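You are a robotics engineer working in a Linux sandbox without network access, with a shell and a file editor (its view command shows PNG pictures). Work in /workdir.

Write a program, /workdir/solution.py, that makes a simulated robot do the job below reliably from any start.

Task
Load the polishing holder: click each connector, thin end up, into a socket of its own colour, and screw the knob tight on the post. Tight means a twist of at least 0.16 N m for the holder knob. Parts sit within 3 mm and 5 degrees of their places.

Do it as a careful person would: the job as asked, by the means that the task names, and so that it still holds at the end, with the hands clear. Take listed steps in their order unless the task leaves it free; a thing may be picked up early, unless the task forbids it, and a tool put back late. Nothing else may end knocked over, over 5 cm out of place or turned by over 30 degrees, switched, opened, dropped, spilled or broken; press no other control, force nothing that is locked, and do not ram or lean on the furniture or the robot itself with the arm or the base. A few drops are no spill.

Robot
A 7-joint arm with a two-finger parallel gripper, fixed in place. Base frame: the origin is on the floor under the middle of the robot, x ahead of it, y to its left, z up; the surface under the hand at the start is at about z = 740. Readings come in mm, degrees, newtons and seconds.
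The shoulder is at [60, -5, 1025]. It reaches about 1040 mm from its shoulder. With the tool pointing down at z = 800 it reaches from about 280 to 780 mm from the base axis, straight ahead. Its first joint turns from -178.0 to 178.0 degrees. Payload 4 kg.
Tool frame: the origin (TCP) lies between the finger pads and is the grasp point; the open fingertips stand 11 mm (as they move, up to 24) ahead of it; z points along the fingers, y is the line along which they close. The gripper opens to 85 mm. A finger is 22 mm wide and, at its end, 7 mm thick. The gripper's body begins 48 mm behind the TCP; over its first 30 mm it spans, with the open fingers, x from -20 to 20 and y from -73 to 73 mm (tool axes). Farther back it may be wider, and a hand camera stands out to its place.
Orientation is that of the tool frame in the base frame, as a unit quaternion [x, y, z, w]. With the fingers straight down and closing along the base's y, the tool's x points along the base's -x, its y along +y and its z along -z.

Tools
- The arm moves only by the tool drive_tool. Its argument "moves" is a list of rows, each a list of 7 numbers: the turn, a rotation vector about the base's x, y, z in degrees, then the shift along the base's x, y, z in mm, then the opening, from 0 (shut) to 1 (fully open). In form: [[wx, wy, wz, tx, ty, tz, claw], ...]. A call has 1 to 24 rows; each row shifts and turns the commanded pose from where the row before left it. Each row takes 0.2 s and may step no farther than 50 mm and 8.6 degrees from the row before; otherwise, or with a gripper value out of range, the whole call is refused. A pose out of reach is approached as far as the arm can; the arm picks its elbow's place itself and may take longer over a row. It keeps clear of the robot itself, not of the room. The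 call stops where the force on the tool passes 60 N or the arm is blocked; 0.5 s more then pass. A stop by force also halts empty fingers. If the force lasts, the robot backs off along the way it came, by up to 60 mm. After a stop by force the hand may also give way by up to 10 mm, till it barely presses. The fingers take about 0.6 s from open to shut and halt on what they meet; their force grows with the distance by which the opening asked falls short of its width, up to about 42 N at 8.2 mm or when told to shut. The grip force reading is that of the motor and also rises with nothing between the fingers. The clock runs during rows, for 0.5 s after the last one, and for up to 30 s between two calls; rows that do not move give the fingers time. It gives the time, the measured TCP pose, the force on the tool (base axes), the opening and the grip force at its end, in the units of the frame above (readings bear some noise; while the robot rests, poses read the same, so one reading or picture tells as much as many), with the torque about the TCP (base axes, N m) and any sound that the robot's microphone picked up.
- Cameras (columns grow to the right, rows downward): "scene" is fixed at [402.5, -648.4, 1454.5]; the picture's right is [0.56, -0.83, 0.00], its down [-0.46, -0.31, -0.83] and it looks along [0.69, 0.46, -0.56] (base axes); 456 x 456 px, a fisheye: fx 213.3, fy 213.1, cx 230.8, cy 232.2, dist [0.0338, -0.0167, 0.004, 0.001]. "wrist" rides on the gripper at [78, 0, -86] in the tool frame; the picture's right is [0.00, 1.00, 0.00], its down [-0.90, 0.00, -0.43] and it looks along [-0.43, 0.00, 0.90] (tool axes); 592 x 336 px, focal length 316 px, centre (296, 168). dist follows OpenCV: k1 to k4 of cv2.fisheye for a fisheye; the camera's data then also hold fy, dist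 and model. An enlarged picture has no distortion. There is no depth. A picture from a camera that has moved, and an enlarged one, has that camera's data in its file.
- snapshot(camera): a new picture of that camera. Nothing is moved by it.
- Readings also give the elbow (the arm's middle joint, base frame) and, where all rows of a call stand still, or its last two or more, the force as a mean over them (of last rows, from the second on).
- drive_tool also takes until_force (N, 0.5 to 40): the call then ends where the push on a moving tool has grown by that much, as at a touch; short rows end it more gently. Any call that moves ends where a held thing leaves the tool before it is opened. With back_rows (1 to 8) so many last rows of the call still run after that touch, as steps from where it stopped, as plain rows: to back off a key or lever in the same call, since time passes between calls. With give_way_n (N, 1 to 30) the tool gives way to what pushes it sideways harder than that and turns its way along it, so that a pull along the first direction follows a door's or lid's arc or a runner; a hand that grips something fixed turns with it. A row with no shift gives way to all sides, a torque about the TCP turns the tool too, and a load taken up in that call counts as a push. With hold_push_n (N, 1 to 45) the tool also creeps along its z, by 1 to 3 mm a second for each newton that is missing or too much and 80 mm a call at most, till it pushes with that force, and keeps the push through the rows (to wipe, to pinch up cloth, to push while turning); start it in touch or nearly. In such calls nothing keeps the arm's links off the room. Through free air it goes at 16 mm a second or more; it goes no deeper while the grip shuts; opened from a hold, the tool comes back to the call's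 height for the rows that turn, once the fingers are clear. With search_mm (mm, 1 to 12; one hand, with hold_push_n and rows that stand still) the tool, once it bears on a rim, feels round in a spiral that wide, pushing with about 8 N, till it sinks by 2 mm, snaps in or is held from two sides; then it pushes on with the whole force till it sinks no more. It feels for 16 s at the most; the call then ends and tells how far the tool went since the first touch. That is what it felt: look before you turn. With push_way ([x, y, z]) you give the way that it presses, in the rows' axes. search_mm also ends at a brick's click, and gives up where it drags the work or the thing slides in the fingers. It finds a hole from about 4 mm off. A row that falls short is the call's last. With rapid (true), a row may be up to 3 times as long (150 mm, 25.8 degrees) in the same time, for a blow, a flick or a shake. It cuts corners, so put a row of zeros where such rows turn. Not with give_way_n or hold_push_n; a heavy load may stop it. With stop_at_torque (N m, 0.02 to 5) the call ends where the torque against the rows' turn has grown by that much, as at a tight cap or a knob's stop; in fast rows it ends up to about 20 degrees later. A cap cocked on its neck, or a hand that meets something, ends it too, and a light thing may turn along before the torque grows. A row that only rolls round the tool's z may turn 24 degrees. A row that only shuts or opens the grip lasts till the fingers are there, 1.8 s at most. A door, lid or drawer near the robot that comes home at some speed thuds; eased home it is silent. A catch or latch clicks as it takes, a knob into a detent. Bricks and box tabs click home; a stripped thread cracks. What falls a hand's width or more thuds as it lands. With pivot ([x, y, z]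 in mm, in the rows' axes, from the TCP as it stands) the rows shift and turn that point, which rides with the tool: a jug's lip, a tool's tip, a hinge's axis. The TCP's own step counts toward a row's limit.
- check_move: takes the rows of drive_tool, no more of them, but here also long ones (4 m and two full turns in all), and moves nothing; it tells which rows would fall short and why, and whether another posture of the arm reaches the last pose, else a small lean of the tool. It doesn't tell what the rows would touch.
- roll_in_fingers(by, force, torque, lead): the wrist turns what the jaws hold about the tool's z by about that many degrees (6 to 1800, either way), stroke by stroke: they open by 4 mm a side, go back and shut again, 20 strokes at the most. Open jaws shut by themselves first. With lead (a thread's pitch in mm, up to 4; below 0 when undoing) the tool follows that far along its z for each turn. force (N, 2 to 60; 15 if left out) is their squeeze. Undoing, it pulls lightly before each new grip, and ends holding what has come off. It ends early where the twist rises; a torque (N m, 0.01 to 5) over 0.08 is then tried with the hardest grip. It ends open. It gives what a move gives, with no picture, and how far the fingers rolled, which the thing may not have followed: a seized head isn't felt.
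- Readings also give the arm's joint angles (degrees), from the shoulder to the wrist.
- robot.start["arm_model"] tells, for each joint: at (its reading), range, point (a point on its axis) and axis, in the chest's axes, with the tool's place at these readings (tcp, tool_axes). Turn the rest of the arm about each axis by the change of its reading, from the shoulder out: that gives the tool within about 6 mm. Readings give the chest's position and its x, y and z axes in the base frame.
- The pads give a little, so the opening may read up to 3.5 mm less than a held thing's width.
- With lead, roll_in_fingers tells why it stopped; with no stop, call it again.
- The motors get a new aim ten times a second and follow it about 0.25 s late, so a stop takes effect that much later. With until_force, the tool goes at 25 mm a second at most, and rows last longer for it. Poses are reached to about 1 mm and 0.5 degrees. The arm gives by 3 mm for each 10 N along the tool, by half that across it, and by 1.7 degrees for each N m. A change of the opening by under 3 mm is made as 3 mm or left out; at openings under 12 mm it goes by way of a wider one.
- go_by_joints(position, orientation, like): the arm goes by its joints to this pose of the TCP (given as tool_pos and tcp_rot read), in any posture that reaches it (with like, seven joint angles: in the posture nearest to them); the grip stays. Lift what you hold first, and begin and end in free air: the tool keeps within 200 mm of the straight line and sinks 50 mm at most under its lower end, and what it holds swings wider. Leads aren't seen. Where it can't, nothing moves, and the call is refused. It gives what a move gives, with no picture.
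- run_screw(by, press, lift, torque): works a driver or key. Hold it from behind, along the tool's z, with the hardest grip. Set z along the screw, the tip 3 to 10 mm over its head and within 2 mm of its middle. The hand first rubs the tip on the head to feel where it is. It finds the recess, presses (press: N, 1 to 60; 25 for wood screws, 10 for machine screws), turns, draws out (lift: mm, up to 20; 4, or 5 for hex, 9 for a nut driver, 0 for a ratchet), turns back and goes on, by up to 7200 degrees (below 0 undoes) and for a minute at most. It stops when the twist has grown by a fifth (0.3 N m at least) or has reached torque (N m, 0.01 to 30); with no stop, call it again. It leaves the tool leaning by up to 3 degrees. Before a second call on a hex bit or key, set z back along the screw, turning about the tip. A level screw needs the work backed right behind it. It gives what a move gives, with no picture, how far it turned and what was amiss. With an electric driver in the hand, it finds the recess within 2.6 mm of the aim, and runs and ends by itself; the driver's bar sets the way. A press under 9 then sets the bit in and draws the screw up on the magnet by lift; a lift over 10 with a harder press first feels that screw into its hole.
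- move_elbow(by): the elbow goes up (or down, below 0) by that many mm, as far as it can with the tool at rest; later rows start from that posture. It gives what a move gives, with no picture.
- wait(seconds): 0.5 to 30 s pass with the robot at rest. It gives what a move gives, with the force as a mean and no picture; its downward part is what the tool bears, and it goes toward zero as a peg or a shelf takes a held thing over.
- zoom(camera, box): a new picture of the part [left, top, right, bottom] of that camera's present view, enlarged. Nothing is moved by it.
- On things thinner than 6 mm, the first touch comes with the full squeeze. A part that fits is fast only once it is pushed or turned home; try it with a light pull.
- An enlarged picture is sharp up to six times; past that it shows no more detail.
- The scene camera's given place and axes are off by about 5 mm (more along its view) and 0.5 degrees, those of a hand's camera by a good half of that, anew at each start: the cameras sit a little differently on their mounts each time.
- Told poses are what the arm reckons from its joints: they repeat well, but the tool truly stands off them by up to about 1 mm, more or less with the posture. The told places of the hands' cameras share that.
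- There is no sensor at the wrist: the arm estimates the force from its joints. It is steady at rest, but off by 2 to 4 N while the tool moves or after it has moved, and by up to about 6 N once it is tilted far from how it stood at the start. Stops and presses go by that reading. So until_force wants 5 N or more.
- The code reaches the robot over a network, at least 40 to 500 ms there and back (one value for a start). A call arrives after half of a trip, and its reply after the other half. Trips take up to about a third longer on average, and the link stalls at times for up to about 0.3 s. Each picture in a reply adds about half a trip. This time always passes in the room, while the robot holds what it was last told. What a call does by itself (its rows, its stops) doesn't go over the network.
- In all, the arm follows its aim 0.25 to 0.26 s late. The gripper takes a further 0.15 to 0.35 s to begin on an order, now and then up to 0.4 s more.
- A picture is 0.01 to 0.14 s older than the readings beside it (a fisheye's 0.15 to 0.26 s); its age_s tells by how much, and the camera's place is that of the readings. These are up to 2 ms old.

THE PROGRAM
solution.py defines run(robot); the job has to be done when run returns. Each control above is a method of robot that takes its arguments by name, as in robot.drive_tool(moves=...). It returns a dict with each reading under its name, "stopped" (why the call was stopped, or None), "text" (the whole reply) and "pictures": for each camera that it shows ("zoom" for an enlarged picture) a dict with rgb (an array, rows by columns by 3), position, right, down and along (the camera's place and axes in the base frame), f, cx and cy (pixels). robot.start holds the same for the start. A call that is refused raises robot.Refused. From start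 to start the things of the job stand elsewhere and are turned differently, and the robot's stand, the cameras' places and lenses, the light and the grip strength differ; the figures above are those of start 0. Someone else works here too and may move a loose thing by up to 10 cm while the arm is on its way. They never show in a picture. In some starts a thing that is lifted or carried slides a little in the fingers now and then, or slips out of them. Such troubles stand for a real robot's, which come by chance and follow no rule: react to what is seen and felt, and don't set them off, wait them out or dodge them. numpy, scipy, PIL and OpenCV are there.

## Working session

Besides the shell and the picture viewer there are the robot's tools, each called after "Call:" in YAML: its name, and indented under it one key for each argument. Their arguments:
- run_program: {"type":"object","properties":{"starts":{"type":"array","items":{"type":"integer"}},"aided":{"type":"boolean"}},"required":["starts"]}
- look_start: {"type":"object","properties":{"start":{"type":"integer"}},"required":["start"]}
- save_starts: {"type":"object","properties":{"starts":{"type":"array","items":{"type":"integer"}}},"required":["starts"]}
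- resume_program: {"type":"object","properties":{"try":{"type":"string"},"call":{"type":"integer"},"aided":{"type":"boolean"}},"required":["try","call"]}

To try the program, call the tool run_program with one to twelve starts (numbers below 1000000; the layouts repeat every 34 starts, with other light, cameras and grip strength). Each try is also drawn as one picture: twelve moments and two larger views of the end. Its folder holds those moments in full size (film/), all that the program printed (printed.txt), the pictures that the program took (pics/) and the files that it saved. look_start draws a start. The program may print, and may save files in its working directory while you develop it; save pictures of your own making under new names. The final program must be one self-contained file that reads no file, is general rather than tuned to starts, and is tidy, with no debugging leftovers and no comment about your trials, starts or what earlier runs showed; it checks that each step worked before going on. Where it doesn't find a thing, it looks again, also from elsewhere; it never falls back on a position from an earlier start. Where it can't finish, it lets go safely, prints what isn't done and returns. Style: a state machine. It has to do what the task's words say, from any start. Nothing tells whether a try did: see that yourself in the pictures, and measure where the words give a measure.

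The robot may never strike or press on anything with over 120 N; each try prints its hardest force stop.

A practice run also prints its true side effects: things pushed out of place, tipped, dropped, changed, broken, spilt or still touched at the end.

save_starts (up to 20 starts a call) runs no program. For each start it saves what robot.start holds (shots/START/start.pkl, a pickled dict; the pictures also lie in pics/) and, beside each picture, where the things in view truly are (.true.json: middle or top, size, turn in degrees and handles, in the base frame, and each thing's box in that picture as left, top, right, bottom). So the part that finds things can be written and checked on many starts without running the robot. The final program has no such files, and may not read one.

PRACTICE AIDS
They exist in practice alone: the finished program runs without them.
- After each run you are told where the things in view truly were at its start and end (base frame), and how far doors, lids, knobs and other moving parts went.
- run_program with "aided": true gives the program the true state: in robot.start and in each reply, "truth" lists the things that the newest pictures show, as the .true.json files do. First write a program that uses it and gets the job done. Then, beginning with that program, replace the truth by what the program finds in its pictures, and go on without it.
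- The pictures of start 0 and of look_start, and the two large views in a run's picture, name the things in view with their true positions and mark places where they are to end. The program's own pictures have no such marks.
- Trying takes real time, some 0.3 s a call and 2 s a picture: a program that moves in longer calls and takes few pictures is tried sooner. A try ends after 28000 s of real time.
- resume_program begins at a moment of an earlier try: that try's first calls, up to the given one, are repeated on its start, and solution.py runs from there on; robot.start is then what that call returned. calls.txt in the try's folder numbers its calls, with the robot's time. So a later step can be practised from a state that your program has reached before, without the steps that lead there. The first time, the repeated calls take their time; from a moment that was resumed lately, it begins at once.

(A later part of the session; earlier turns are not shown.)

```bash
cd /workdir && ls && wc -l solution.py vision.py arm.py job.py && cat final.sh build.sh && awk 'length>120{print FILENAME": "FNR": "length}' vision.py arm.py job.py solution.py
```

```text
__pycache__
arm.py
arm_v1.py
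arm_v2.py
arm_v3.py
build.sh
core.py
core_v1.py
dev.py
drop.py
dropknob.py
e5.py
exp1.py
exp2.py
exp3.py
exp4.py
exp5.py
expbase.py
final.sh
fit_holder.py
fit_rack.py
geo.py
job.py
job_v1.py
job_v2.py
job_v3.py
last.sh
lay.py
lg.sh
lg2.sh
lib_explore.py
m2.py
mont.py
pics
resume.py
runs
shots
show.py
slide.py
solution.py
solution_lib.py
start0
state11.pkl
survey.py
t1.py
t10.py
t11.py
t12.pkl
t12.py
t2.py
t3.py
t4.py
t5.py
t6.py
t7.py
t8.py
t9.py
t_spot.py
v
vision.py
vision_v1.py
vision_v2.py
vision_v3.py
  1610 solution.py
   742 vision.py
   175 arm.py
   728 job.py
  3255 total
#!/bin/bash
cd /workdir; cat vision.py arm.py job.py | grep -v '^\s*log(\|^\s*keep(\|^\s*trace' > solution.py; python3 -m py_compile solution.py
#!/bin/bash
cd /workdir; cat vision.py arm.py job.py > solution_lib.py; cat solution_lib.py dev.py "$@" > solution.py; python3 -m py_compile solution.py
vision.py: 308: 132
vision.py: 392: 123
vision.py: 662: 127
vision.py: 716: 122
vision.py: 727: 121
job.py: 157: 123
job.py: 221: 122
job.py: 262: 121
job.py: 292: 160
job.py: 410: 229
job.py: 573: 127
job.py: 625: 121
job.py: 727: 156
solution.py: 308: 132
solution.py: 392: 123
solution.py: 662: 127
solution.py: 716: 122
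solution.py: 727: 121
solution.py: 1069: 123
solution.py: 1130: 122
solution.py: 1170: 121
solution.py: 1464: 127
solution.py: 1513: 121
```

```bash
cd /workdir && sed -n 1,560p solution.py
```

```text
"""Loads the polishing holder: clicks each connector into a socket of its colour and screws the knob tight.

Parts are found with the wrist camera, by matching their outlines to the edges in
its pictures. A connector is measured once more in the fingers and pushed in till
it clicks. The knob is turned stroke by stroke till the wrist feels it tight. A
part that is dropped, or slides too far in the fingers, is laid on a free bit of
table (the bed), stood up and taken anew.
"""
import contextlib
import functools
import itertools

import cv2
import numpy as np
from scipy import ndimage
from scipy.optimize import least_squares
from scipy.spatial.transform import Rotation

# Sizes in mm. A part's x points away from the robot, its y along the line on
# which the fingers close, its z up.
TABLE_Z = 740.0
RING = 48.0 * np.array([[np.cos(a), np.sin(a), 0.0] for a in np.radians(np.arange(0, 360, 30))])
SOCKET = np.array([6.86, 7.70, 8.72])     # half length, half width, height
HOLDER_PLATE = np.array([66.0, 66.0, 18.0])
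HOLDER_FLOOR = HOLDER_PLATE[2]            # socket floors over the table
POST_SHOULDER, POST_TOP = 36.1, 47.0      # over the socket floors
SLOTS = np.array([[0.0, 32.0 * (i - 2.5), 0.0] for i in range(6)])
POCKET = np.array([7.0, 7.84, 8.7])
RACK_PLATE = np.array([24.75, 97.75, 8.0])
BODY = np.array([3.65, 4.5, 25.2])
BOOT_RADII, CONNECTOR_LENGTH = (3.55, 2.15), 49.3
BOOT_RINGS = np.array([34.4, 38.0, 41.5, 45.1])
KNOB_RADIUS, KNOB_FLUTE, HUB_RADIUS = 15.35, 0.55, 8.0
KNOB_HUB, KNOB_HEIGHT = 14.5, 28.0
THREAD_START, THREAD_PITCH = 43.7, 1.25

FULL_OPENING = 85.0
UPPER_ARM, FOREARM, WRIST_TO_TCP = 421.0, 314.0, 310.0


# ---------------------------------------------------------------- geometry

def turn(axis, degrees):
    return Rotation.from_euler(axis, degrees, degrees=True).as_matrix()


def unit(vector):
    return np.divide(vector, np.linalg.norm(vector))


def slopes(function, x, step=0.3):
    """A function's derivatives, taken over steps wider than a pixel's grain."""
    return np.array([function(x + d) - function(x - d) for d in step * np.eye(len(x))]).T / (2 * step)


def frame(position=(0, 0, 0), rotation=np.eye(3)):
    pose = np.eye(4)
    pose[:3, :3], pose[:3, 3] = rotation, position
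    return pose


def twist(step):
    """The pose given by a shift and a rotation vector in degrees."""
    return frame(step[:3], Rotation.from_rotvec(step[3:6], degrees=True).as_matrix())


def stepped(steps, points):
    """The points as moved by each of several twists."""
    spins = Rotation.from_rotvec(steps[:, 3:], degrees=True).as_matrix()
    return np.einsum('kij,nj->kni', spins, points) + steps[:, None, :3]


def pointing(position, way):
    """A pose whose z lies along way."""
    return frame(position, Rotation.align_vectors([way], [(0, 0, 1)])[0].as_matrix())


def standing(position, yaw):
    return frame(position, turn('z', yaw))


def apply(pose, points):
    return np.asarray(points, float) @ pose[:3, :3].T + pose[:3, 3]


def inverse(pose):
    return np.linalg.inv(pose)


def yaw_of(pose):
    return np.degrees(np.arctan2(-pose[0, 1], pose[1, 1]))


def bearing_of(pose):
    return np.degrees(np.arctan2(pose[1, 3], pose[0, 3]))


def degrees_apart(first, second):
    return abs((first - second + 180) % 360 - 180)


def hand_yaw(tool):
    return np.degrees(np.arctan2(tool[0, 1], -tool[1, 1]))


def difference(start, goal):
    """Shift and rotation vector (degrees) from one pose to another, in base axes."""
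    spin = Rotation.from_matrix(goal[:3, :3] @ start[:3, :3].T).as_rotvec(degrees=True)
    return goal[:3, 3] - start[:3, 3], spin


def moved(pose, shift, spin):
    return frame(pose[:3, 3] + shift, Rotation.from_rotvec(spin, degrees=True).as_matrix() @ pose[:3, :3])


def raised(pose, height):
    return frame((0, 0, height)) @ pose


def hand_axes(yaw, tilt):
    """Fingers down and leaning outward by tilt, with the camera on the outer side."""
    return turn('z', yaw) @ turn('y', -tilt) @ np.diag([1.0, -1.0, -1.0])


def fingertip(opening):
    """How far the fingertips stand ahead of the TCP."""
    return np.sqrt(57.0 ** 2 - (opening / 2 - 5) ** 2) - 32.8


# ------------------------------------------------------------ part outlines

def block(foot, size):
    """Low and high corner of a block with this half length, half width and height."""
    return np.array([foot - size * [1, 1, 0], foot + size])


def block_edges(corners, eye, spacing=3.0, creases=False):
    """Points on a block's outline as seen from eye, each with its edge's direction."""
    faces = np.array([eye < corners[0], eye > corners[1]])
    rows = []
    for axis, a, b in itertools.product(range(3), (0, 1), (0, 1)):
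        i, j = (axis + 1) % 3, (axis + 2) % 3
        seen = int(faces[a, i]) + int(faces[b, j])
        if seen == 1 or (seen == 2 and creases):
            low, high = corners[:, axis]
            count = max(2, int((high - low) / spacing))
            edge = np.zeros((count, 6))
            edge[:, axis] = np.linspace(low + 1.2, high - 1.2, count)
            edge[:, i], edge[:, j], edge[:, 3 + axis] = corners[a, i], corners[b, j], 1
            rows.append(edge)
    return np.vstack(rows)


def arc_edges(radius, height, angles):
    c, s, zero = np.cos(angles), np.sin(angles), 0 * angles
    return np.c_[radius * c, radius * s, zero + height, -s, c, zero]


def connector_blocks(foot):
    return [block(foot, size) for size in (BODY, np.array([3.3, 3.3, 37.0]), np.array([2.5, 2.5, CONNECTOR_LENGTH]))]


def hidden(points, eye, blocks, shrink=0.05):
    """Which points lie behind one of the blocks."""
    blocks = np.array(blocks)
    way = eye - points
    way = np.where(abs(way) < 1e-9, 1e-9, way)[:, None]
    low = (blocks[None, :, 0] + shrink - points[:, None]) / way
    high = (blocks[None, :, 1] - shrink - points[:, None]) / way
    enter, leave = np.minimum(low, high).max(2), np.maximum(low, high).min(2)
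    return (leave > np.maximum(enter, 0)).any(1)


def distance_to(points, blocks):
    """How far each point is from the nearest block; below zero inside one."""
    blocks = np.array(blocks)
    outside = np.maximum(blocks[None, :, 0] - points[:, None], points[:, None] - blocks[None, :, 1])
    return (np.linalg.norm(np.maximum(outside, 0), axis=2) + np.minimum(outside.max(2), 0)).min(1)


def holder_blocks(filled):
    post = np.array([[6.5, 6.5, POST_SHOULDER], [3.8, 3.8, POST_TOP]])
    blocks = [block(place, SOCKET) for place in RING] + [block(np.zeros(3), size) for size in post]
    return blocks + [part for socket in filled for part in connector_blocks(RING[socket])]


def rack_blocks(filled):
    blocks = [block(place, POCKET) for place in SLOTS]
    return blocks + [part for slot in filled for part in connector_blocks(SLOTS[slot])]


def plate_block(size):
    return block(np.array([0, 0, -size[2]]), size)


def knob_blocks():
    return [block(np.zeros(3), np.array([KNOB_RADIUS + KNOB_FLUTE] * 2 + [KNOB_HEIGHT]))]


def holder_outline(eye, filled=()):
    edges = np.vstack([block_edges(block(place, SOCKET), eye) for place in RING])
    return edges[~hidden(edges[:, :3], eye, holder_blocks(filled))]


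def rack_outline(eye):
    rim = block_edges(plate_block(RACK_PLATE), eye, spacing=6.0)
    edges = np.vstack([block_edges(block(place, POCKET), eye) for place in SLOTS] + [rim[rim[:, 2] > -0.1]])
    return edges[~hidden(edges[:, :3], eye, rack_blocks(range(len(SLOTS))))]


def connector_outline(eye):
    body = block_edges(block(np.zeros(3), BODY), eye, spacing=1.0, creases=True)
    heights = np.linspace(BODY[2], CONNECTOR_LENGTH, 9)
    radii = np.linspace(*BOOT_RADII, 9)
    boot = [block(np.array([0, 0, z]), np.array([r, r, 3.0])) for z, r in zip(heights[:-1], radii)]
    side = np.array([-eye[1], eye[0], 0]) / np.hypot(eye[0], eye[1])
    flanks = [[*(sign * r * side + [0, 0, z]), 0, 0, 1]
              for z, r in zip(heights[2:-1], radii[2:-1]) for sign in (-1, 1)]
    tip = arc_edges(radii[-1], heights[-1], np.linspace(0, 2 * np.pi, 16, endpoint=False))
    return np.vstack([body[~hidden(body[:, :3], eye, boot)], flanks, tip])


def held_outline(eye):
    """What shows of a connector between the pads: its bevelled foot and its boot."""
    foot = [[BODY[0], y, 1.5, 0, 1, 0] for y in np.linspace(-3, 3, 12)]
    sides = [[BODY[0] - 0.3, y * (BODY[1] - 0.15), z, 0, 0, 1] for y in (-1, 1) for z in (3.5, 5, 6.5)]
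    edges = connector_outline(eye)
    rings = [arc_edges(np.interp(z, (BODY[2], CONNECTOR_LENGTH), BOOT_RADII), z, np.radians([-35, 0, 35]))
             for z in np.r_[BOOT_RINGS - 0.4, BOOT_RINGS + 0.4]]
    return np.vstack([foot, foot, sides, edges[edges[:, 2] > BODY[2] + 1], *rings])


def knob_outline(eye):
    angles = np.radians(np.arange(0, 360, 3.75))
    radii = KNOB_RADIUS + KNOB_FLUTE * np.cos(12 * angles)
    facing = np.cos(angles) * eye[0] + np.sin(angles) * eye[1] > KNOB_RADIUS
    edges = arc_edges(radii, np.where(facing, KNOB_HUB, KNOB_HEIGHT - 2), angles)
    edges[:, 3:5] = (np.roll(edges[:, :2], -1, 0) - np.roll(edges[:, :2], 1, 0)) / 2
    return edges


class Shape:
    """A loose part, taken as round about its z: its radii by height, and the span that is best to hold."""

    def __init__(self, heights, radii, handle):
        self.heights, self.radii, self.handle = heights, radii, handle
        self.length, self.width = heights[-1], 2 * max(radii)
        levels = np.unique(np.r_[heights, np.arange(2, self.length, 4)])
        angles = np.radians(np.arange(0, 360, 15))
        self.surface = np.vstack([arc_edges(self.radius(level), level, angles)[:, :3] for level in levels])
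        self.axis = np.linspace((0, 0, 1), (0, 0, self.length - 1), int(self.length / 2))

    def radius(self, height):
        return np.interp(height, self.heights, self.radii, left=0, right=0)

    def rim(self, eye):
        """The points of the surface that make its outline as seen from eye."""
        rays = self.surface[:, None] + unit(eye) * np.arange(-40.5, 41)[:, None]
        inside = np.hypot(rays[..., 0], rays[..., 1]) < 0.98 * self.radius(rays[..., 2]) - 0.05
        return self.surface[~inside.any(1)]


CONNECTOR = Shape((0, BODY[2], BODY[2] + 0.1, CONNECTOR_LENGTH), (BODY[1], BODY[1], *BOOT_RADII), (5, BODY[2]))
KNOB = Shape((0, KNOB_HUB - 0.1, KNOB_HUB, KNOB_HEIGHT - 2, KNOB_HEIGHT),
             (HUB_RADIUS, HUB_RADIUS, KNOB_RADIUS, KNOB_RADIUS, KNOB_RADIUS - 2), (KNOB_HUB, KNOB_HEIGHT))


def finger_blocks(opening):
    """Pads, links and knuckles, in the tool frame."""
    tip, inner = fingertip(opening), opening / 2
    blocks = []
    for low, high in (([-11, inner, tip - 45], [11, inner + 6.5, tip]),
                      ([-8, inner, tip - 45], [8, inner + 13, tip - 5]),
                      ([-19, inner, -70], [19, inner + 19, tip - 42]),
                      ([-14, inner, -70], [14, inner + 33, tip - 45]),
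                      ([-14, inner, -70], [14, inner + 45, tip - 55]),
                      ([-14, inner, -70], [14, inner + 60, tip - 66])):
        corners = np.array([low, high], float)
        blocks += [corners, np.sort(corners * [1, -1, 1], axis=0)]
    return blocks


@functools.lru_cache
def hand_points(opening):
    """Points all over the fingers and the camera's housing, in the tool frame."""
    points = []
    for corners in finger_blocks(opening) + [np.array([[35, -25, -105], [100, 25, -70]])]:
        spacing = 4.0 if corners[1, 2] > 0 else 6.0
        lines = [np.linspace(low, high, int(np.ceil((high - low) / spacing)) + 1) for low, high in corners.T]
        grid = np.stack(np.meshgrid(*lines), -1).reshape(-1, 3)
        points.append(grid[(grid[:, None] == corners).any((1, 2))])
    return np.vstack(points)


def behind(points, eye, things, margin=1.0):
    """Which points are hidden by things, each given as a pose and its blocks."""
    covered = np.zeros(len(points), bool)
    for pose, blocks in things:
        covered |= hidden(apply(inverse(pose), points), apply(inverse(pose), eye), blocks, -margin)
    return covered


def gaps(points, things, most=20.0):
    """How far each point is from the nearest thing, as far as that is less than most."""
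    distances = np.full(len(points), most)
    for pose, blocks in things:
        local, blocks = apply(inverse(pose), points), np.array(blocks)
        near = ((blocks[:, 0] < local.max(0, initial=-np.inf) + most) & (blocks[:, 1] > local.min(0, initial=np.inf) - most)).all(1)
        if near.any():
            distances = np.minimum(distances, distance_to(local, blocks[near]))
    return distances


# ------------------------------------------------------------------ pictures

# Colours as (log green/red, log blue/green) under white light.
HUES = {'blue': (0.3, 0.42), 'teal': (0.6, 0.0), 'beige': (-0.01, -0.24),
        'grey': (0.07, -0.04), 'table': (0.27, -0.16)}
COLOURS = ('blue', 'beige', 'teal')


def hue(rgb):
    return np.diff(np.log(np.asarray(rgb, np.float32) + 4), axis=-1)


def name_hues(hues, names=tuple(HUES)):
    distances = np.linalg.norm(hues[..., None, :] - np.array([HUES[name] for name in names]), axis=-1)
    return np.array(names)[distances.argmin(-1)]


class View:
    """A picture from the wrist camera, with the camera's and the hand's pose."""

    def __init__(self, picture, mount_error, tool, opening, cast=(0, 0)):
        self.rgb = np.asarray(picture['rgb'])
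        self.smooth = cv2.GaussianBlur(self.rgb.astype(np.float32), (0, 0), 0.9)
        axes = np.array([picture['right'], picture['down'], picture['along']]).T
        self.told = frame(picture['position'], Rotation.from_matrix(axes).as_matrix())
        self.camera = self.told @ mount_error
        self.focal = picture['f']
        self.centre = np.array([picture['cx'], picture['cy']]) - 0.5
        self.tool, self.opening, self.cast = tool, opening, cast

    @property
    def eye(self):
        return self.camera[:3, 3]

    def project(self, points):
        local = (points - self.eye) @ self.camera[:3, :3]
        return self.focal * local[..., :2] / np.maximum(local[..., 2:], 1.0) + self.centre

    def scale(self, point):
        """Pixels per mm at a point."""
        return self.focal / max(1.0, (point - self.eye) @ self.camera[:3, 2])

    def inside(self, pixels, margin=0.0):
        size = np.array(self.rgb.shape[1::-1])
        return ((pixels >= margin) & (pixels <= size - 1 - margin)).all(-1)

    def behind_hand(self, points, held=()):
        return behind(points, self.eye, [(self.tool, finger_blocks(self.opening)), *held], 1.8)

    def sample(self, pixels, image=None):
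        pixels = np.asarray(pixels, np.float32)
        flat = pixels.reshape(-1, pixels.shape[-2], 2)
        colours = cv2.remap(self.smooth if image is None else image, flat[..., 0], flat[..., 1],
                            cv2.INTER_LINEAR, borderMode=cv2.BORDER_REPLICATE)
        return colours.reshape(*pixels.shape[:-1], -1)

    def colour(self, points, names=tuple(HUES), held=()):
        """The colour that most of the points show; None if they can't be seen."""
        pixels = self.project(points)
        seen = self.inside(pixels, 2)
        if held is not None:
            seen &= ~self.behind_hand(points, held)
        if seen.mean() < 0.5:
            return None
        return str(name_hues(np.median(hue(self.sample(pixels[seen])), axis=0) - self.cast, names))

    def silhouette(self, pose, corners):
        image = np.zeros(self.rgb.shape[:2], np.uint8)
        pixels = self.project(apply(pose, list(itertools.product(*corners.T))))
        return cv2.fillConvexPoly(image, cv2.convexHull(np.int32(pixels.round())), 1) > 0

    def mask(self, colour, racks=()):
        """Where a colour shows, without specks and with a boot's rings filled in; black is darker than the racks."""
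        hues, light = hue(self.smooth) - self.cast, self.smooth.mean(-1)
        names = name_hues(hues)
        mask = (names == colour) & (light < 240)
        if colour == 'black' and (names == 'table').any():
            tint = np.linalg.norm(hues - HUES['grey'], axis=-1)       # its dark sides mirror the table
            mask = light < np.median(light[names == 'table']) * np.interp(tint, (0.1, 0.13, 0.25, 0.3), (1, 0.45, 0.35, 0))
            for rack in racks:
                plate = mask & self.silhouette(rack, plate_block(RACK_PLATE) + [[-1.5], [1.5]])
                if plate.any():
                    mask[plate] = light[plate] < 0.75 * np.percentile(light[plate], 60)
        scale = self.focal * self.camera[2, 2] / (TABLE_Z + 20 - self.eye[2])
        kernel = np.ones((2 * round(0.5 * scale) + 1,) * 2, np.uint8)
        mask = cv2.morphologyEx(mask.astype(np.float32), cv2.MORPH_CLOSE, kernel)
        return cv2.morphologyEx(mask, cv2.MORPH_OPEN, kernel)

    def normals(self, pose, edges):
        """Where the edges of a part at pose appear, and the way across them."""
        pixels = self.project(apply(pose, edges[:, :3]))
        along = self.project(apply(pose, edges[:, :3] + 0.1 * edges[:, 3:])) - pixels
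        along /= np.linalg.norm(along, axis=1, keepdims=True) + 1e-9
        return pixels, along[:, ::-1] * [-1, 1]

    def contrast(self, pixels, normals):
        """Colour change per pixel across the edges."""
        return np.linalg.norm(self.sample(pixels + 0.5 * normals) - self.sample(pixels - 0.5 * normals), axis=-1)

    def nearest_edges(self, pixels, normals, reach):
        """The strongest edge within reach along each normal, and whether there is one."""
        steps = np.arange(-reach, reach + 0.01, 0.5)
        line = pixels[:, None] + normals[:, None] * steps[:, None]
        along = (normals[:, ::-1] * [1, -1])[:, None]
        change = sum(self.contrast(line + k * along, normals[:, None]) for k in (-1, 0, 1)) / 3
        before, here, after = change[:, :-2], change[:, 1:-1], change[:, 2:]
        peaks = here * (here >= before) * (here >= after) * (1 - 0.5 * (steps[1:-1] / reach) ** 2)
        pick = np.arange(len(pixels)), peaks.argmax(1)
        curve = np.minimum(before[pick] - 2 * here[pick] + after[pick], -1e-6)
        offset = steps[1:-1][pick[1]] + np.clip(0.25 * (before[pick] - after[pick]) / curve, -0.5, 0.5)
        return pixels + normals * offset[:, None], (peaks[pick] > 2.5) & self.inside(pixels, 2)


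class Fit:
    """A part's outline, matched to the edges in a view.

    freedom holds the expected error of the guess along and about the part's
    axes (mm, degrees); search is how far off it may be along them.
    """

    EDGE_NOISE = 0.15

    def __init__(self, view, outline, guess, freedom, search=(), held=None):
        self.view, self.outline, self.held = view, outline, held
        self.pose, self.match, self.count, self.sharpness = guess, 0.0, 0, 0.0
        self.scale = view.scale(guess[:3, 3])
        if len(self.visible_edges()) < 12:
            return
        step = self.coarse_step(search) if search else np.zeros(6)
        weight = 1 / np.maximum(freedom, 1e-3)
        for reach in (1.5, 1.0, 0.7, 0.5):
            self.pose = guess @ twist(step)
            edges = self.visible_edges()
            if len(edges) < 12:
                return
            pixels, normals = view.normals(self.pose, edges)
            found, good = view.nearest_edges(pixels, normals, max(2, round(reach * self.scale)))
            self.points, self.found, self.across = edges[good, :3], found[good], normals[good]
            step = least_squares(lambda s: np.r_[self.costs(guess @ twist(s)), s * weight],
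                                 step, x_scale=1 / weight, max_nfev=12).x
        self.pose, self.step = guess @ twist(step), step
        self.count = int((abs(self.errors(self.pose)) < max(0.35, 0.7 / self.scale)).sum())
        self.match = self.count / len(edges)
        self.sharpness = np.minimum(view.contrast(*view.normals(self.pose, edges)), 8).mean()

    def visible_edges(self):
        edges = self.outline(apply(inverse(self.pose), self.view.eye))
        points = apply(self.pose, edges[:, :3])
        seen = self.view.inside(self.view.project(points), 3)
        if self.held is not None:
            seen &= ~self.view.behind_hand(points, self.held)
        return edges[seen]

    def coarse_step(self, search):
        """The step on a grid, given as (axis, range, spacing), that lays the outline on the most contrast."""
        edges = self.visible_edges()
        edges = edges[::max(1, len(edges) // 150)]
        _, normals = self.view.normals(self.pose, edges)
        grids = [np.arange(-span, span + 1e-6, spacing) for _, span, spacing in search]
        steps = np.zeros((np.prod([len(grid) for grid in grids]), 6))
        steps[:, [axis for axis, _, _ in search]] = list(itertools.product(*grids))
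        pixels = self.view.project(apply(self.pose, stepped(steps, edges[:, :3])))
        contrast = self.view.contrast(pixels, normals * max(1.0, 0.7 * self.scale))
        return steps[np.minimum(contrast, 30).mean(1).argmax()]

    def errors(self, pose):
        """Distances in mm between the outline at pose and the edges found."""
        return ((self.view.project(apply(pose, self.points)) - self.found) * self.across).sum(1) / self.scale

    def costs(self, pose):
        errors = self.errors(pose) / max(self.EDGE_NOISE, 0.3 / self.scale)
        return np.sign(errors) * np.sqrt(np.log1p(errors ** 2))


ON_TABLE = np.array([10, 10, 3, 0, 0, 10.0])
LEVEL = np.array([10, 10, 0, 0, 0, 10.0])
NEAR = [(0, 6, 0.75), (1, 6, 0.75)]
ROUGH = [(0, 16, 1), (1, 16, 1), (5, 8, 2)]


def fit_held_connector(view, guess):
    """Looks for the connector where it was gripped, then wherever it may have slid between the pads."""
    def fit_from(shift, pitch):
        return Fit(view, held_outline, guess @ twist([shift, 0, 0, 0, pitch, 0]), np.array([2, 1, 0, 0.7, 3, 0]),
                   [(0, 2, 0.25), (1, 1, 0.25), (3, 1, 1), (4, 2, 0.5)])

    fit = fit_from(0, 0)
    if fit.match > 0.93:
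        return fit
    fits = [fit_from(shift, pitch) for shift in range(-12, 13, 4) for pitch in range(-20, 21, 4)]
    return max(fits, key=lambda fit: fit.count * fit.sharpness ** 0.5)


def calibrate(fits):
    """The error of the camera's mount, from fits of one part in several views."""
    mount_spread = np.array([3, 3, 3, 0.3, 0.3, 0.3])
    first = fits[0].pose

    def residuals(x):
        part = first @ standing(x[6:9], x[9])
        arm_errors = x[10:].reshape(-1, 3)
        costs = []
        for fit, arm_error in zip(fits, arm_errors):
            fit.view.camera = frame(arm_error) @ fit.view.told @ twist(x[:6])
            costs.append(fit.errors(part) / 0.2)
        return np.r_[np.concatenate(costs), x[:6] / mount_spread, x[10:] / 0.2,
                     (part[2, 3] - TABLE_Z - HOLDER_FLOOR) / 0.5]

    x = least_squares(residuals, np.zeros(10 + 3 * len(fits))).x
    x = least_squares(residuals, x, loss='soft_l1').x
    return x[:6], first @ standing(x[6:9], x[9]), abs(x[10:]).max()


class TopView:
    """A picture redrawn as a map of a level plane, for finding parts anywhere in it."""

    CELL = 2.0

    def __init__(self, view, height):
        x, y = np.meshgrid(np.arange(250, 1000, self.CELL), np.arange(-520, 620, self.CELL), indexing='ij')
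        self.points = np.stack([x, y, 0 * x + height], -1)
        pixels = view.project(self.points)
        self.seen = view.inside(pixels).astype(np.float32)
        self.seen[self.seen > 0] = ~view.behind_hand(self.points[self.seen > 0])
        rgb = view.sample(pixels)
        hues, light = hue(rgb), np.log(rgb.mean(-1) + 4)
        table = self.seen > 0
        for width in (0.4, 0.2, 0.1):
            table_hue = np.median(hues[table], axis=0)
            table = (self.seen > 0) & (np.linalg.norm(hues - table_hue, axis=-1) < width)
        self.hues, self.cast = hues, table_hue - HUES['table']
        self.light = light - np.median(light[table])
        self.names = name_hues(hues - self.cast)
        self.table = (np.linalg.norm(hues - table_hue, axis=-1) < 0.13) & (abs(self.light + 0.15) < 0.65)
        self.dark = ~self.table & (self.light < 0.05) & ((self.names == 'grey') | (self.light < -0.8))

    def share(self, feature, region, yaw, reach):
        """For each place, the share of a region around it, turned by yaw, that has a feature."""
        steps = np.arange(-reach, reach + 1e-6, self.CELL)
        grid = np.stack(np.meshgrid(steps, steps, indexing='ij'), -1) @ turn('z', yaw)[:2, :2]
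        kernel = region(grid[..., 0], grid[..., 1]).astype(np.float32)
        kernel /= kernel.sum()
        total, seen = (cv2.filter2D(image, -1, kernel, borderType=cv2.BORDER_CONSTANT)
                       for image in (feature * self.seen, self.seen))
        return total / np.maximum(seen, 0.75)

    def peaks(self, score, yaws, least, apart):
```

```bash
cd /workdir && sed -n 560,1080p solution.py
```

```text
    def peaks(self, score, yaws, least, apart):
        """Poses at which score(yaw) peaks, best first, at least apart along their x or y."""
        scores = np.array([score(yaw) for yaw in yaws])
        best, found = scores.max(0), []
        while best.max() > least:
            cell = np.unravel_index(best.argmax(), best.shape)
            found.append(standing(self.points[cell], yaws[scores[:, cell[0], cell[1]].argmax()]))
            best[(abs(apply(inverse(found[-1]), self.points)[..., :2]) < apart).all(-1)] = 0
        return found


def spot_holders(view):
    top = TopView(view, TABLE_Z + HOLDER_FLOOR + 5)
    coloured = np.isin(top.names, ('blue', 'teal')) & (top.light > -1.2)

    def sockets(x, y):
        return np.any([np.maximum(abs(x - a), abs(y - b)) < 7 for a, b, _ in RING], axis=0)

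    def plate(x, y):
        return (np.maximum(abs(x), abs(y)) < 64) & (abs(x) + abs(y) < 112)

    def around(x, y):
        return abs(np.maximum(abs(x), abs(y)) - 74) < 5

    def score(yaw):
        ring = top.share(coloured, sockets, yaw, 62)
        ring -= top.share(coloured, lambda x, y: plate(x, y) & ~sockets(x, y), yaw, 80)
        shape = top.share(~top.table, plate, yaw, 80) * top.share(top.table, around, yaw, 110)
        return shape * (1 + np.clip(ring, 0, 1))

    return [raised(pose, -5) for pose in top.peaks(score, np.arange(-45, 45, 3.0), 0.55, (100, 100))]


def spot_racks(view):
    top = TopView(view, TABLE_Z + RACK_PLATE[2] - 2)

    def plate(x, y):
        return (abs(abs(x) - 17) < 6) & (abs(y) < 96)

    def sides(x, y):
        return (abs(abs(x) - 33) < 4) & (abs(y) < 96)

    def ends(x, y):
        return (abs(x) < 24) & (abs(abs(y) - 106) < 5)

    def score(yaw):
        border = 0.7 * top.share(top.table, sides, yaw, 106) + 0.3 * top.share(top.table, ends, yaw, 114)
        return top.share(top.dark, plate, yaw, 102) * border

    return [raised(pose, 2) for pose in top.peaks(score, np.arange(-90, 90, 3.0), 0.35, (45, 150))]


def spot_knobs(view):
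    top = TopView(view, TABLE_Z + 21)

    def score(yaw):
        return (top.share(top.dark, lambda x, y: np.hypot(x, y) < 15, yaw, 16) ** 2
                * top.share(top.table, lambda x, y: abs(np.hypot(x, y) - 24) < 4, yaw, 28))

    return [raised(pose, -21) for pose in top.peaks(score, [0.0], 0.3, (25, 25))]


def spot_strays(view, mask, shape, same_colour, things):
    """Patches of a part's colour and about its size that lie on the table or on the things, and are none of them."""
    top = TopView(view, TABLE_Z + 12)
    table, seen = name_hues(top.hues - view.cast) == 'table', top.seen > 0
    patch = (view.sample(view.project(top.points), mask)[..., 0] > 0.5) & seen
    patch[patch] = ~behind(top.points[patch], view.eye, same_colour, 3.0)
    cores = ndimage.binary_opening(patch, np.ones((int(shape.width / 2 / top.CELL),) * 2))
    labels, count = ndimage.label(ndimage.binary_dilation(cores, iterations=2))
    places = []
    for label in range(1, count + 1):
        points = top.points[patch & (labels == label)]
        if len(points) >= 10 and np.ptp(points, axis=0).max() < 75:
            around = ndimage.binary_dilation(labels == label, iterations=5) & (labels != label) & seen
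            if np.mean(table[around] | behind(top.points[around], view.eye, things, 3.0)) > 0.6:
                places.append(points.mean(0))
    return places


def carve(views, masks, near, things):
    """Middle and long axis of the largest space, free of things, that shows in the masks of nearly all views."""
    cell = 1.5
    grid = np.moveaxis(np.mgrid[-66:66:cell, -66:66:cell, 0.5:95:cell], 0, -1) + (*near[:2], TABLE_Z)
    shows = np.array([view.sample(view.project(grid), mask)[..., 0] > 0.5 for view, mask in zip(views, masks)])
    solid = shows.sum(0) >= 3
    points, shows = grid[solid], shows[:, solid]
    seen = np.array([view.inside(view.project(points)) & ~view.behind_hand(points, things) for view in views])
    agreed = ((shows & seen).sum(0) >= 2) & ((seen & ~shows).sum(0) <= seen.sum(0) // 5)
    solid[solid] = agreed & (gaps(points, things) > 0.5)
    if solid.sum() * cell ** 3 < 300:
        return None
    labels, _ = ndimage.label(ndimage.binary_dilation(solid, iterations=2))
    points = grid[solid & (labels == np.bincount(labels[solid]).argmax())]
    return points.mean(0), np.linalg.svd(points - points.mean(0), full_matrices=False)[2][0]


def fit_stray(views, masks, shape, near, things):
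    """The merit and pose of a part that lies or stands anyhow, from its outline in the masks of several views."""
    carved = carve(views, masks, near, things)
    if carved is None:
        return 0.0, None
    fields = [np.float32((ndimage.distance_transform_edt(mask == 0) - ndimage.distance_transform_edt(mask)) / view.scale(near))
              for view, mask in zip(views, masks)]

    def refine(pose, loss):
        """A better pose, and its merit: how well its outline agrees with the masks, and whether it can lie so."""
        rims, count = [], 0
        for view, field in zip(views, fields):
            rim = shape.rim(apply(inverse(pose), view.eye))
            points, count = apply(pose, rim), count + len(rim)
            seen = view.inside(view.project(points), 2) & ~view.behind_hand(points, things)
            rims += [(view, field, rim[seen])] if seen.any() else []

        def pose_at(x):
            return pose @ twist([*x[:3], *(2 * x[3:]), 0])

        def residuals(x):
            trial = pose_at(x)
            errors = [view.sample(view.project(apply(trial, rim)), field)[:, 0] for view, field, rim in rims]
            return np.concatenate([*errors, [10 * max(0, TABLE_Z - 1 - apply(trial, shape.surface)[:, 2].min())]])

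        x = least_squares(residuals, np.zeros(5), lambda x: slopes(residuals, x), loss=loss, f_scale=0.7, max_nfev=10).x
        errors, surface = residuals(x), apply(pose_at(x), shape.surface)
        buried = np.mean(gaps(apply(pose_at(x), shape.axis), things) < 0)
        floating = min(surface[:, 2].min() - TABLE_Z, gaps(surface, things).min()) > 5
        merit = (np.sum(abs(errors) < 1.5) - np.sum(errors > 2)) / max(len(errors), count / 2)
        return merit - buried - 0.2 * floating, pose_at(x)

    middle, axis = carved
    seeds = [(sign * axis, along) for sign in (1, -1) for along in (0.2, 0.4, 0.6, 0.8)]
    seeds += [(unit(way), 0.5) for way in itertools.product((-1, 0, 1), repeat=3) if np.count_nonzero(way) in (1, 3)]
    results = [(0, pointing(middle - way * along * shape.length, way)) for way, along in seeds]
    for loss, kept in (('soft_l1', 10), ('soft_l1', 5), ('cauchy', 3), ('cauchy', 1)):
        results = sorted((refine(pose, loss) for _, pose in results), key=lambda result: -result[0])[:kept]
    return results[0]


def spot_beds(views):
    """Places with room to lay a part down, its top along their x, and to stand it up; each with how crowded it is."""
    tops = [TopView(view, TABLE_Z) for view in views]
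    bare = np.any([top.table & (top.seen > 0) for top in tops], axis=0)
    top = tops[0]
    top.seen[:] = 1
    bare = ndimage.binary_closing(bare, np.ones((3, 3)))

    def room(x, y):
        return (x > -230) & (x < 140) & (abs(y) < 65)

    def margin(x, y):
        return (x > -260) & (x < 170) & (abs(y) < 100)

    beds = []
    for yaw in range(-135, 136, 15):
        crowding = 30 * (1 - top.share(bare, room, yaw, 280)) + 1 - top.share(bare, margin, yaw, 280)
        beds += [(value, standing(place, yaw))
                 for value, place in zip(crowding[::10, ::10].flat, top.points[::10, ::10].reshape(-1, 3)) if value < 1.5]
    return beds


def stray_grasps(shape, pose, floor):
    """Yields hand poses and openings that get a part between the pads, each with a cost."""
    way, axis, surface = pose[:3, 2], apply(pose, shape.axis), apply(pose, shape.surface[::3])
    firmness = np.where(shape.radius(shape.axis[:, 2]) > 0.49 * shape.width, 2.0, 0.7)
    heading = np.degrees(np.arctan2(way[1], way[0]))
    turns = np.arange(0, 360, 45 if abs(way[2]) > 0.9 else 90)
    yaws = [yaw for yaw in heading + turns if degrees_apart(yaw, bearing_of(pose)) < 140]
    fits = ((9, 0), (4, 0), (1, 0), (4, 2), (4, -2), (9, 3), (9, -3), (9, 5), (9, -5))     # play, and way off the middle
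    for yaw, tilt, lean, (play, aside) in itertools.product(yaws, (0, 12, -12, 24, -24), (0, 10, -10), fits):
        axes, opening = hand_axes(yaw, tilt) @ turn('x', lean), round(shape.width) + play
        dip = 11 * abs(axes[2, 0]) + opening / 2 * abs(axes[2, 1])
        for along, depth in itertools.product(np.arange(-6, shape.length + 3, 3), (7.0, 3.5, 1.5)):
            tip = apply(pose, (0, 0, along)) + (0, 0, dip - depth) + aside * axes[:, 1]
            tip[2] = max(tip[2], floor + 0.7 + dip)
            x, _, z = ((axis - tip) @ axes).T
            hold = firmness @ (np.clip((1 - z) / 4, 0, 1) * np.clip((11 - abs(x)) / 6, 0, 1) * (z > -30))
            x, y, z = ((surface - tip) @ axes).T
            if hold > 1.5 and not ((abs(x) < 11) & (z < 0) & (abs(y) > opening / 2 - 0.5)).any():
                cost = (40 / hold + 0.1 * abs(tilt) + 0.4 * abs(lean) + 0.3 * (9 - play) + 0.8 * abs(aside)
                        + 3 * abs(way @ axes[:, 1]) + 0.01 * degrees_apart(yaw, bearing_of(pose)))
                yield cost, frame(tip - axes[:, 2] * fingertip(opening), axes), opening


# ----------------------------------------------------------------------- arm

class Trouble(Exception):
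    """A step did not work."""


class Arm:
    """Moves, pictures and readings; aim is the pose that the arm was last told."""

    POSTURE = [0, 20, 0, 90, 0, 70, 0]

    def __init__(self, robot):
        self.robot = robot
        self.reading = robot.start
        self.aim = self.tool
        self.asked_opening = FULL_OPENING
        self.shoulder = np.add(robot.start['chest position'], robot.start['arm_model']['point'][1])
        self.mount_error, self.cast = np.eye(4), np.zeros(2)
        self.lens = View(robot.start['pictures']['wrist'], np.eye(4), self.tool, FULL_OPENING)
        self.mount = inverse(self.tool) @ self.lens.told

    @property
    def tool(self):
        return frame(self.reading['tool_pos'], Rotation.from_quat(self.reading['tcp_rot']).as_matrix())

    @property
    def opening(self):
        return self.reading['grip_width']

    @property
    def force(self):
        return np.array(self.reading.get('mean force', self.reading['ft_force']), float)

    @property
    def torque(self):
        return self.reading['wrist_torque'][2]

    def heard(self, *sounds):
        lines = [line for line in self.reading['text'].split('\n') if line.startswith('heard')]
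        return any(sound in line for sound in sounds for line in lines)

    def strain(self, pose):
        """Zero for an easy pose; grows with the arm stretched or folded and its wrist straight or bent hard."""
        wrist = apply(pose, (0, 0, -WRIST_TO_TCP)) - self.shoulder
        reach = np.linalg.norm(wrist)
        fold = np.arccos(np.clip((FOREARM ** 2 + reach ** 2 - UPPER_ARM ** 2) / (2 * FOREARM * reach), -1, 1))
        forearm = (turn('z', np.degrees(np.arctan2(wrist[1], wrist[0])))
                   @ turn('y', np.degrees(fold - np.arcsin(wrist[2] / reach))))
        along, across, up = pose[:3, 2] @ forearm
        bend = np.degrees(np.arccos(along)) * (-1 if up > abs(across) else 1)
        return 3 * max(0, reach - 705, 310 - reach) + 2 * max(0, 22 - bend, bend - 105)

    def easiest_tilt(self, poses_at, tilts, liked):
        return min(tilts, key=lambda tilt: abs(tilt - liked) + sum(map(self.strain, poses_at(tilt))))

    def row(self, shift=(0, 0, 0), spin=(0, 0, 0)):
        return [float(v) for v in (*spin, *shift, self.asked_opening / FULL_OPENING)]

    def line(self, shift, spin=(0, 0, 0), stride=45.0):
        count = int(np.ceil(max(np.linalg.norm(shift) / stride, np.linalg.norm(spin) / 8.4, 1)))
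        return [self.row(np.divide(shift, count), np.divide(spin, count))] * count

    def drive(self, rows, **options):
        """Runs rows, in the 0.1 mm steps that the robot takes; returns why they were stopped, if they were."""
        rows = np.array(rows)
        rows[:, 3:6] = np.diff(np.round(np.cumsum(rows[:, 3:6], axis=0), 1), axis=0, prepend=0)
        for first in range(0, len(rows), 24):
            batch = rows[first:first + 24]
            self.reading = self.robot.drive_tool(moves=batch.tolist(), **options)
            if self.reading['stopped']:
                self.aim = self.tool
                break
            for row in batch:
                self.aim = moved(self.aim, row[3:6], row[:3])
        return self.reading['stopped']

    def touch_down(self, depth):
        """Straight down till something is touched, by this much at most."""
        start = self.aim
        touched = self.drive(self.line((0, 0, -depth), stride=2), until_force=5)
        if touched:
            self.aim = raised(start, self.tool[2, 3] - start[2, 3])
        return touched

    def unload(self):
        """Takes back the part of the way that the arm has given instead of gone."""
        self.drive(self.line(*difference(self.aim, self.tool)) + [self.row()] * 2)

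    def steady_torque(self):
        torques = []
        for _ in range(4):
            self.drive([self.row()])
            torques.append(self.torque)
        return np.mean(torques)

    def go(self, *poses, stride=45.0, **options):
        """Through free air, by straight lines through the poses."""
        for _ in range(2):
            rows, start = [], self.aim
            for pose in poses:
                rows += self.line(*difference(start, pose), stride) + [self.row()]
                start = pose
            stopped = self.drive(rows + [self.row()], **options)
            if stopped:
                raise Trouble(stopped)
            shift, spin = difference(self.aim, self.tool)
            if np.linalg.norm(shift) < 3 and np.linalg.norm(spin) < 2:
                self.aim = moved(self.aim, 0.3 * shift, 0.3 * spin)
                return
            self.aim, poses = self.tool, poses[-1:]
        raise Trouble('a pose is out of reach')

    def rise(self, height):
        """Straight up, if the TCP is lower than this."""
        if self.aim[2, 3] < height - 1:
            self.go(raised(self.aim, height - self.aim[2, 3]))

    def travel(self, pose, height):
        """Up to a height, across, and down to pose; the hand never turns by way of its back."""
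        start, end = (raised(end, max(0, height - end[2, 3])) for end in (self.aim, pose))
        yaws = hand_yaw(start), hand_yaw(end)
        halfway = frame((start[:3, 3] + end[:3, 3]) / 2, hand_axes(np.mean(yaws), 10))
        self.go(start, *([halfway] if abs(yaws[1] - yaws[0]) > 120 else []), end, pose)

    def take_posture(self, pose, height):
        """Up to a height, as far as the arm gets, and from there by the joints."""
        self.drive(self.line((0, 0, max(0, height - self.aim[2, 3]))) + [self.row()])
        self.reading = self.robot.go_by_joints(position=pose[:3, 3].tolist(), like=self.POSTURE,
                                               orientation=Rotation.from_matrix(pose[:3, :3]).as_quat().tolist())
        self.aim = self.tool

    def lift_elbow(self):
        if abs(self.reading['joint angles'][2]) > 35:
            self.reading = self.robot.move_elbow(by=400)

    @property
    def tangled(self):
        """Whether the shoulder or the wrist has flipped over."""
        joints = self.reading['joint angles']
        return joints[1] < -15 or joints[5] < 0 or abs(joints[2]) > 90

    def grip(self, opening):
        self.asked_opening = opening
        self.drive([self.row()] * 3)
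        return self.opening

    def look(self, point=None, zoom=1.0):
        """A picture from the wrist, enlarged about a point if one is given."""
        if point is None:
            picture = self.robot.snapshot(camera='wrist')['pictures']['wrist']
        else:
            self.lens.camera = self.tool @ self.mount @ self.mount_error
            size = np.array(self.lens.rgb.shape[1::-1], float)
            half = size / zoom / 2
            middle = np.clip(self.lens.project(np.asarray(point)), half, size - half)
            box = [float(v) for v in (*(middle - half), *(middle + half))]
            picture = self.robot.zoom(camera='wrist', box=box)['pictures']['zoom']
        return View(picture, self.mount_error, self.tool, self.opening, self.cast)

    def viewpoint(self, point, yaw, tilt, distance):
        """The tool pose from which the camera looks at a point, with a tilt near the one asked."""
        def pose_at(tilt):
            axes = hand_axes(yaw, tilt)
            return frame(point - axes @ apply(self.mount, (0, 0, distance)), axes)

        return pose_at(self.easiest_tilt(lambda t: [pose_at(t)], range(0, 56, 2), tilt))


def grasp_in_part(height, tilt, width):
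    """The tool's pose in the frame of a part; the fingertips reach down to this height on it."""
    axes = hand_axes(0, tilt)
    middle = np.array([0, 0, height + 11 * np.sin(np.radians(abs(tilt)))])
    return frame(middle - axes[:, 2] * fingertip(width), axes)


# ----------------------------------------------------------------------- job

STATIONS = [(620, 70), (620, 290), (620, -150), (470, 180), (470, -60), (750, 70)]
HIGH, CLEAR = 1060.0, 865.0               # TCP heights over the leaflet and over the parts
FOOT_CLEAR = 822.0                        # a carried part's foot passes over all parts
SOCKET_ORDER = [0, 1, 11, 2, 10, 3, 9, 4, 8, 5, 7, 6]     # far ones first: the hand leans over the near ones
CONNECTOR_AXIS = np.linspace((0, 0, 12), (0, 0, 47), 24)
SOCKET_RIM = np.array([[5.5 * x, 6.3 * y, SOCKET[2]] for x in (-1, -0.5, 0, 0.5, 1) for y in (-1, 1)])
GRIP_HEIGHT, HOVER = 13.2, 13.5
AIM_OFFSETS = [(0, 0), (0, 0), (1.2, 0), (-1.2, 0), (0, 1.2), (0, -1.2)]
STRAY_VIEWS = [(0, 25), (-70, 0), (-55, 50), (0, 54), (55, 50), (70, 0)]     # yaw and tilt of the hand
RAISING_TILTS = (-25, 65)
KNOB_GRIP_HEIGHT = 15.0
STROKE = 120.0
TURN_TO_SEAT = 360 * (THREAD_START - POST_SHOULDER) / THREAD_PITCH
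TIGHTEN_TO, TIGHT = 0.45, 0.3             # N m, as read: well over the 0.16 asked for
MOST_TROUBLES, MOST_SEARCHES = 40, 24


class Rack:
    def __init__(self, pose, view):
        self.pose = pose
        self.colours = [view.colour(apply(pose, CONNECTOR_AXIS + place)) for place in SLOTS]

    def slots(self, *colours):
        return [slot for slot, colour in enumerate(self.colours) if colour in colours]


class Job:
    """A state machine: each state does one step, checks it and returns the next state."""

    def __init__(self, robot):
        self.arm = Arm(robot)
        self.holder, self.knob, self.racks = None, None, []
        self.socket_colours, self.filled, self.given_up = [], set(), set()
        self.shape, self.colour, self.socket = CONNECTOR, None, None      # what is being worked on
        self.in_hand, self.well_held, self.misses = None, False, 0
        self.stray, self.last_seen, self.bed, self.stood = None, None, None, None
        self.searches, self.tried_grasps = 0, []
        self.turned, self.tightenings, self.tight = 0.0, 0, False
        self.troubles = 0

    # ---- finding things

    def station(self, place):
        return self.arm.viewpoint(np.array([*place, TABLE_Z]), 0, 24, 480)

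    def untangle(self):
        self.arm.lift_elbow()
        if self.arm.tangled:
            self.arm.take_posture(self.station(STATIONS[0]), HIGH + 60)

    def survey(self):
        """Yields a picture from one station after the other, the camera staying there."""
        for place in STATIONS:
            self.arm.travel(self.station(place), HIGH)
            yield self.arm.look()

    def search(self, spot):
        return (guess for view in self.survey() for guess in spot(view))

    def view_of(self, point, yaw, tilt, distance, zoom):
        self.arm.travel(self.arm.viewpoint(point, yaw, tilt, distance), CLEAR)
        return self.arm.look(point, zoom)

    def fit_holder(self, view, guess, search=NEAR):
        blocks = knob_blocks() if self.shape is KNOB else connector_blocks(np.zeros(3))
        held = [(self.held, blocks)] if self.holding else []
        return Fit(view, lambda eye: holder_outline(eye, self.filled), guess, ON_TABLE, search, held)

    def find_holder(self):
        for guess in self.search(spot_holders):
            view = self.arm.look(guess[:3, 3], 3.0)
            fit = max((self.fit_holder(view, guess @ standing((0, 0, 0), quarter), ROUGH)
                       for quarter in (0, 90 if yaw_of(guess) < 0 else -90)), key=lambda fit: fit.match)
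            if fit.match > 0.65:
                return fit.pose
        raise Trouble('the holder was not found')

    def check_holder(self):
        """A view from straight above the holder, wherever it now is."""
        for _ in range(2):
            view = self.view_of(self.holder[:3, 3], yaw_of(self.holder), 22, 260, 1.8)
            fit = self.fit_holder(view, self.holder)
            if fit.match > 0.7:
                self.holder = fit.pose
                return view
            self.holder = self.find_holder()
        raise Trouble('the holder does not show clearly')

    @property
    def table(self):
        return self.holder[2, 3] - HOLDER_FLOOR

    def on_table(self, pose, height=0.0):
        return raised(pose, self.table + height - pose[2, 3])

    def find_racks(self):
        poses = []
        for guess in self.search(spot_racks):
            if any((abs(apply(inverse(pose), guess[:3, 3])[:2]) < (45, 150)).all() for pose in poses):
                continue
            guess = self.on_table(guess, RACK_PLATE[2])
            fit = Fit(self.arm.look(guess[:3, 3], 2.2), rack_outline, guess, LEVEL, ROUGH, ())
            if fit.match > 0.5:
                poses.append(fit.pose)
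            if len(poses) == 2:
                break
        self.racks = []
        for pose in poses:
            view = self.view_of(pose[:3, 3], yaw_of(pose), 18, 240, 1.3)
            fits = [Fit(view, rack_outline, pose @ frame(shift * (SLOTS[1] - SLOTS[0])), LEVEL, NEAR, ())
                    for shift in range(-2, 3)]
            fit = max(fits, key=lambda fit: fit.match)
            if fit.match > 0.5:
                self.racks.append(Rack(fit.pose, view))

    def fit_knob(self, guess, zoom, reach=6.0, freedom=LEVEL):
        view = self.arm.look(apply(guess, (0, 0, 20)), zoom)
        return Fit(view, knob_outline, guess, freedom, [(0, reach, 0.75), (1, reach, 0.75), (5, 15, 5)], ())

    def find_knob(self):
        for guess in self.search(spot_knobs):
            if gaps(guess[None, :3, 3] + (0, 0, 4), self.things()) < 5:
                continue
            fit = self.fit_knob(self.on_table(guess), 6.0, 12.0)
            if fit.match > 0.6:
                return fit.pose
        return None

    def things(self):
        """All that is known to stand on the table, each as a pose and its blocks."""
        things = [(self.holder, holder_blocks(self.filled) + [plate_block(HOLDER_PLATE)])]
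        things += [(rack.pose, rack_blocks(rack.slots(*COLOURS)) + [plate_block(RACK_PLATE)]) for rack in self.racks]
        return things + ([] if self.knob is None else [(self.knob, knob_blocks())])

    def things_of_colour(self):
        sockets = [socket for socket, colour in enumerate(self.socket_colours) if colour == self.colour]
        places = [self.holder @ frame(RING[socket]) for socket in sockets if socket in self.filled]
        places += [rack.pose @ frame(SLOTS[slot]) for rack in self.racks for slot in rack.slots(self.colour)]
        return ([(self.holder, [block(RING[socket], SOCKET)]) for socket in sockets]
                + [(place, connector_blocks(np.zeros(3))) for place in places])

    def mask(self, view):
        return view.mask(self.colour, [rack.pose for rack in self.racks])

    def crowding(self, grasp, opening, margin):
        """Zero if the hand keeps this margin from all known things on its way down to grasp."""
        cost = 0.0
        for height in (1, 7, 19):
            points = apply(raised(grasp, height), hand_points(opening))
            cost += (margin - gaps(points[points[:, 2] < FOOT_CLEAR - 10], self.things(), margin).min(initial=margin)) ** 2
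        return cost

    # ---- holding and carrying

    @property
    def holding(self):
        return self.in_hand is not None

    @property
    def held(self):
        """Where the part in the fingers is."""
```

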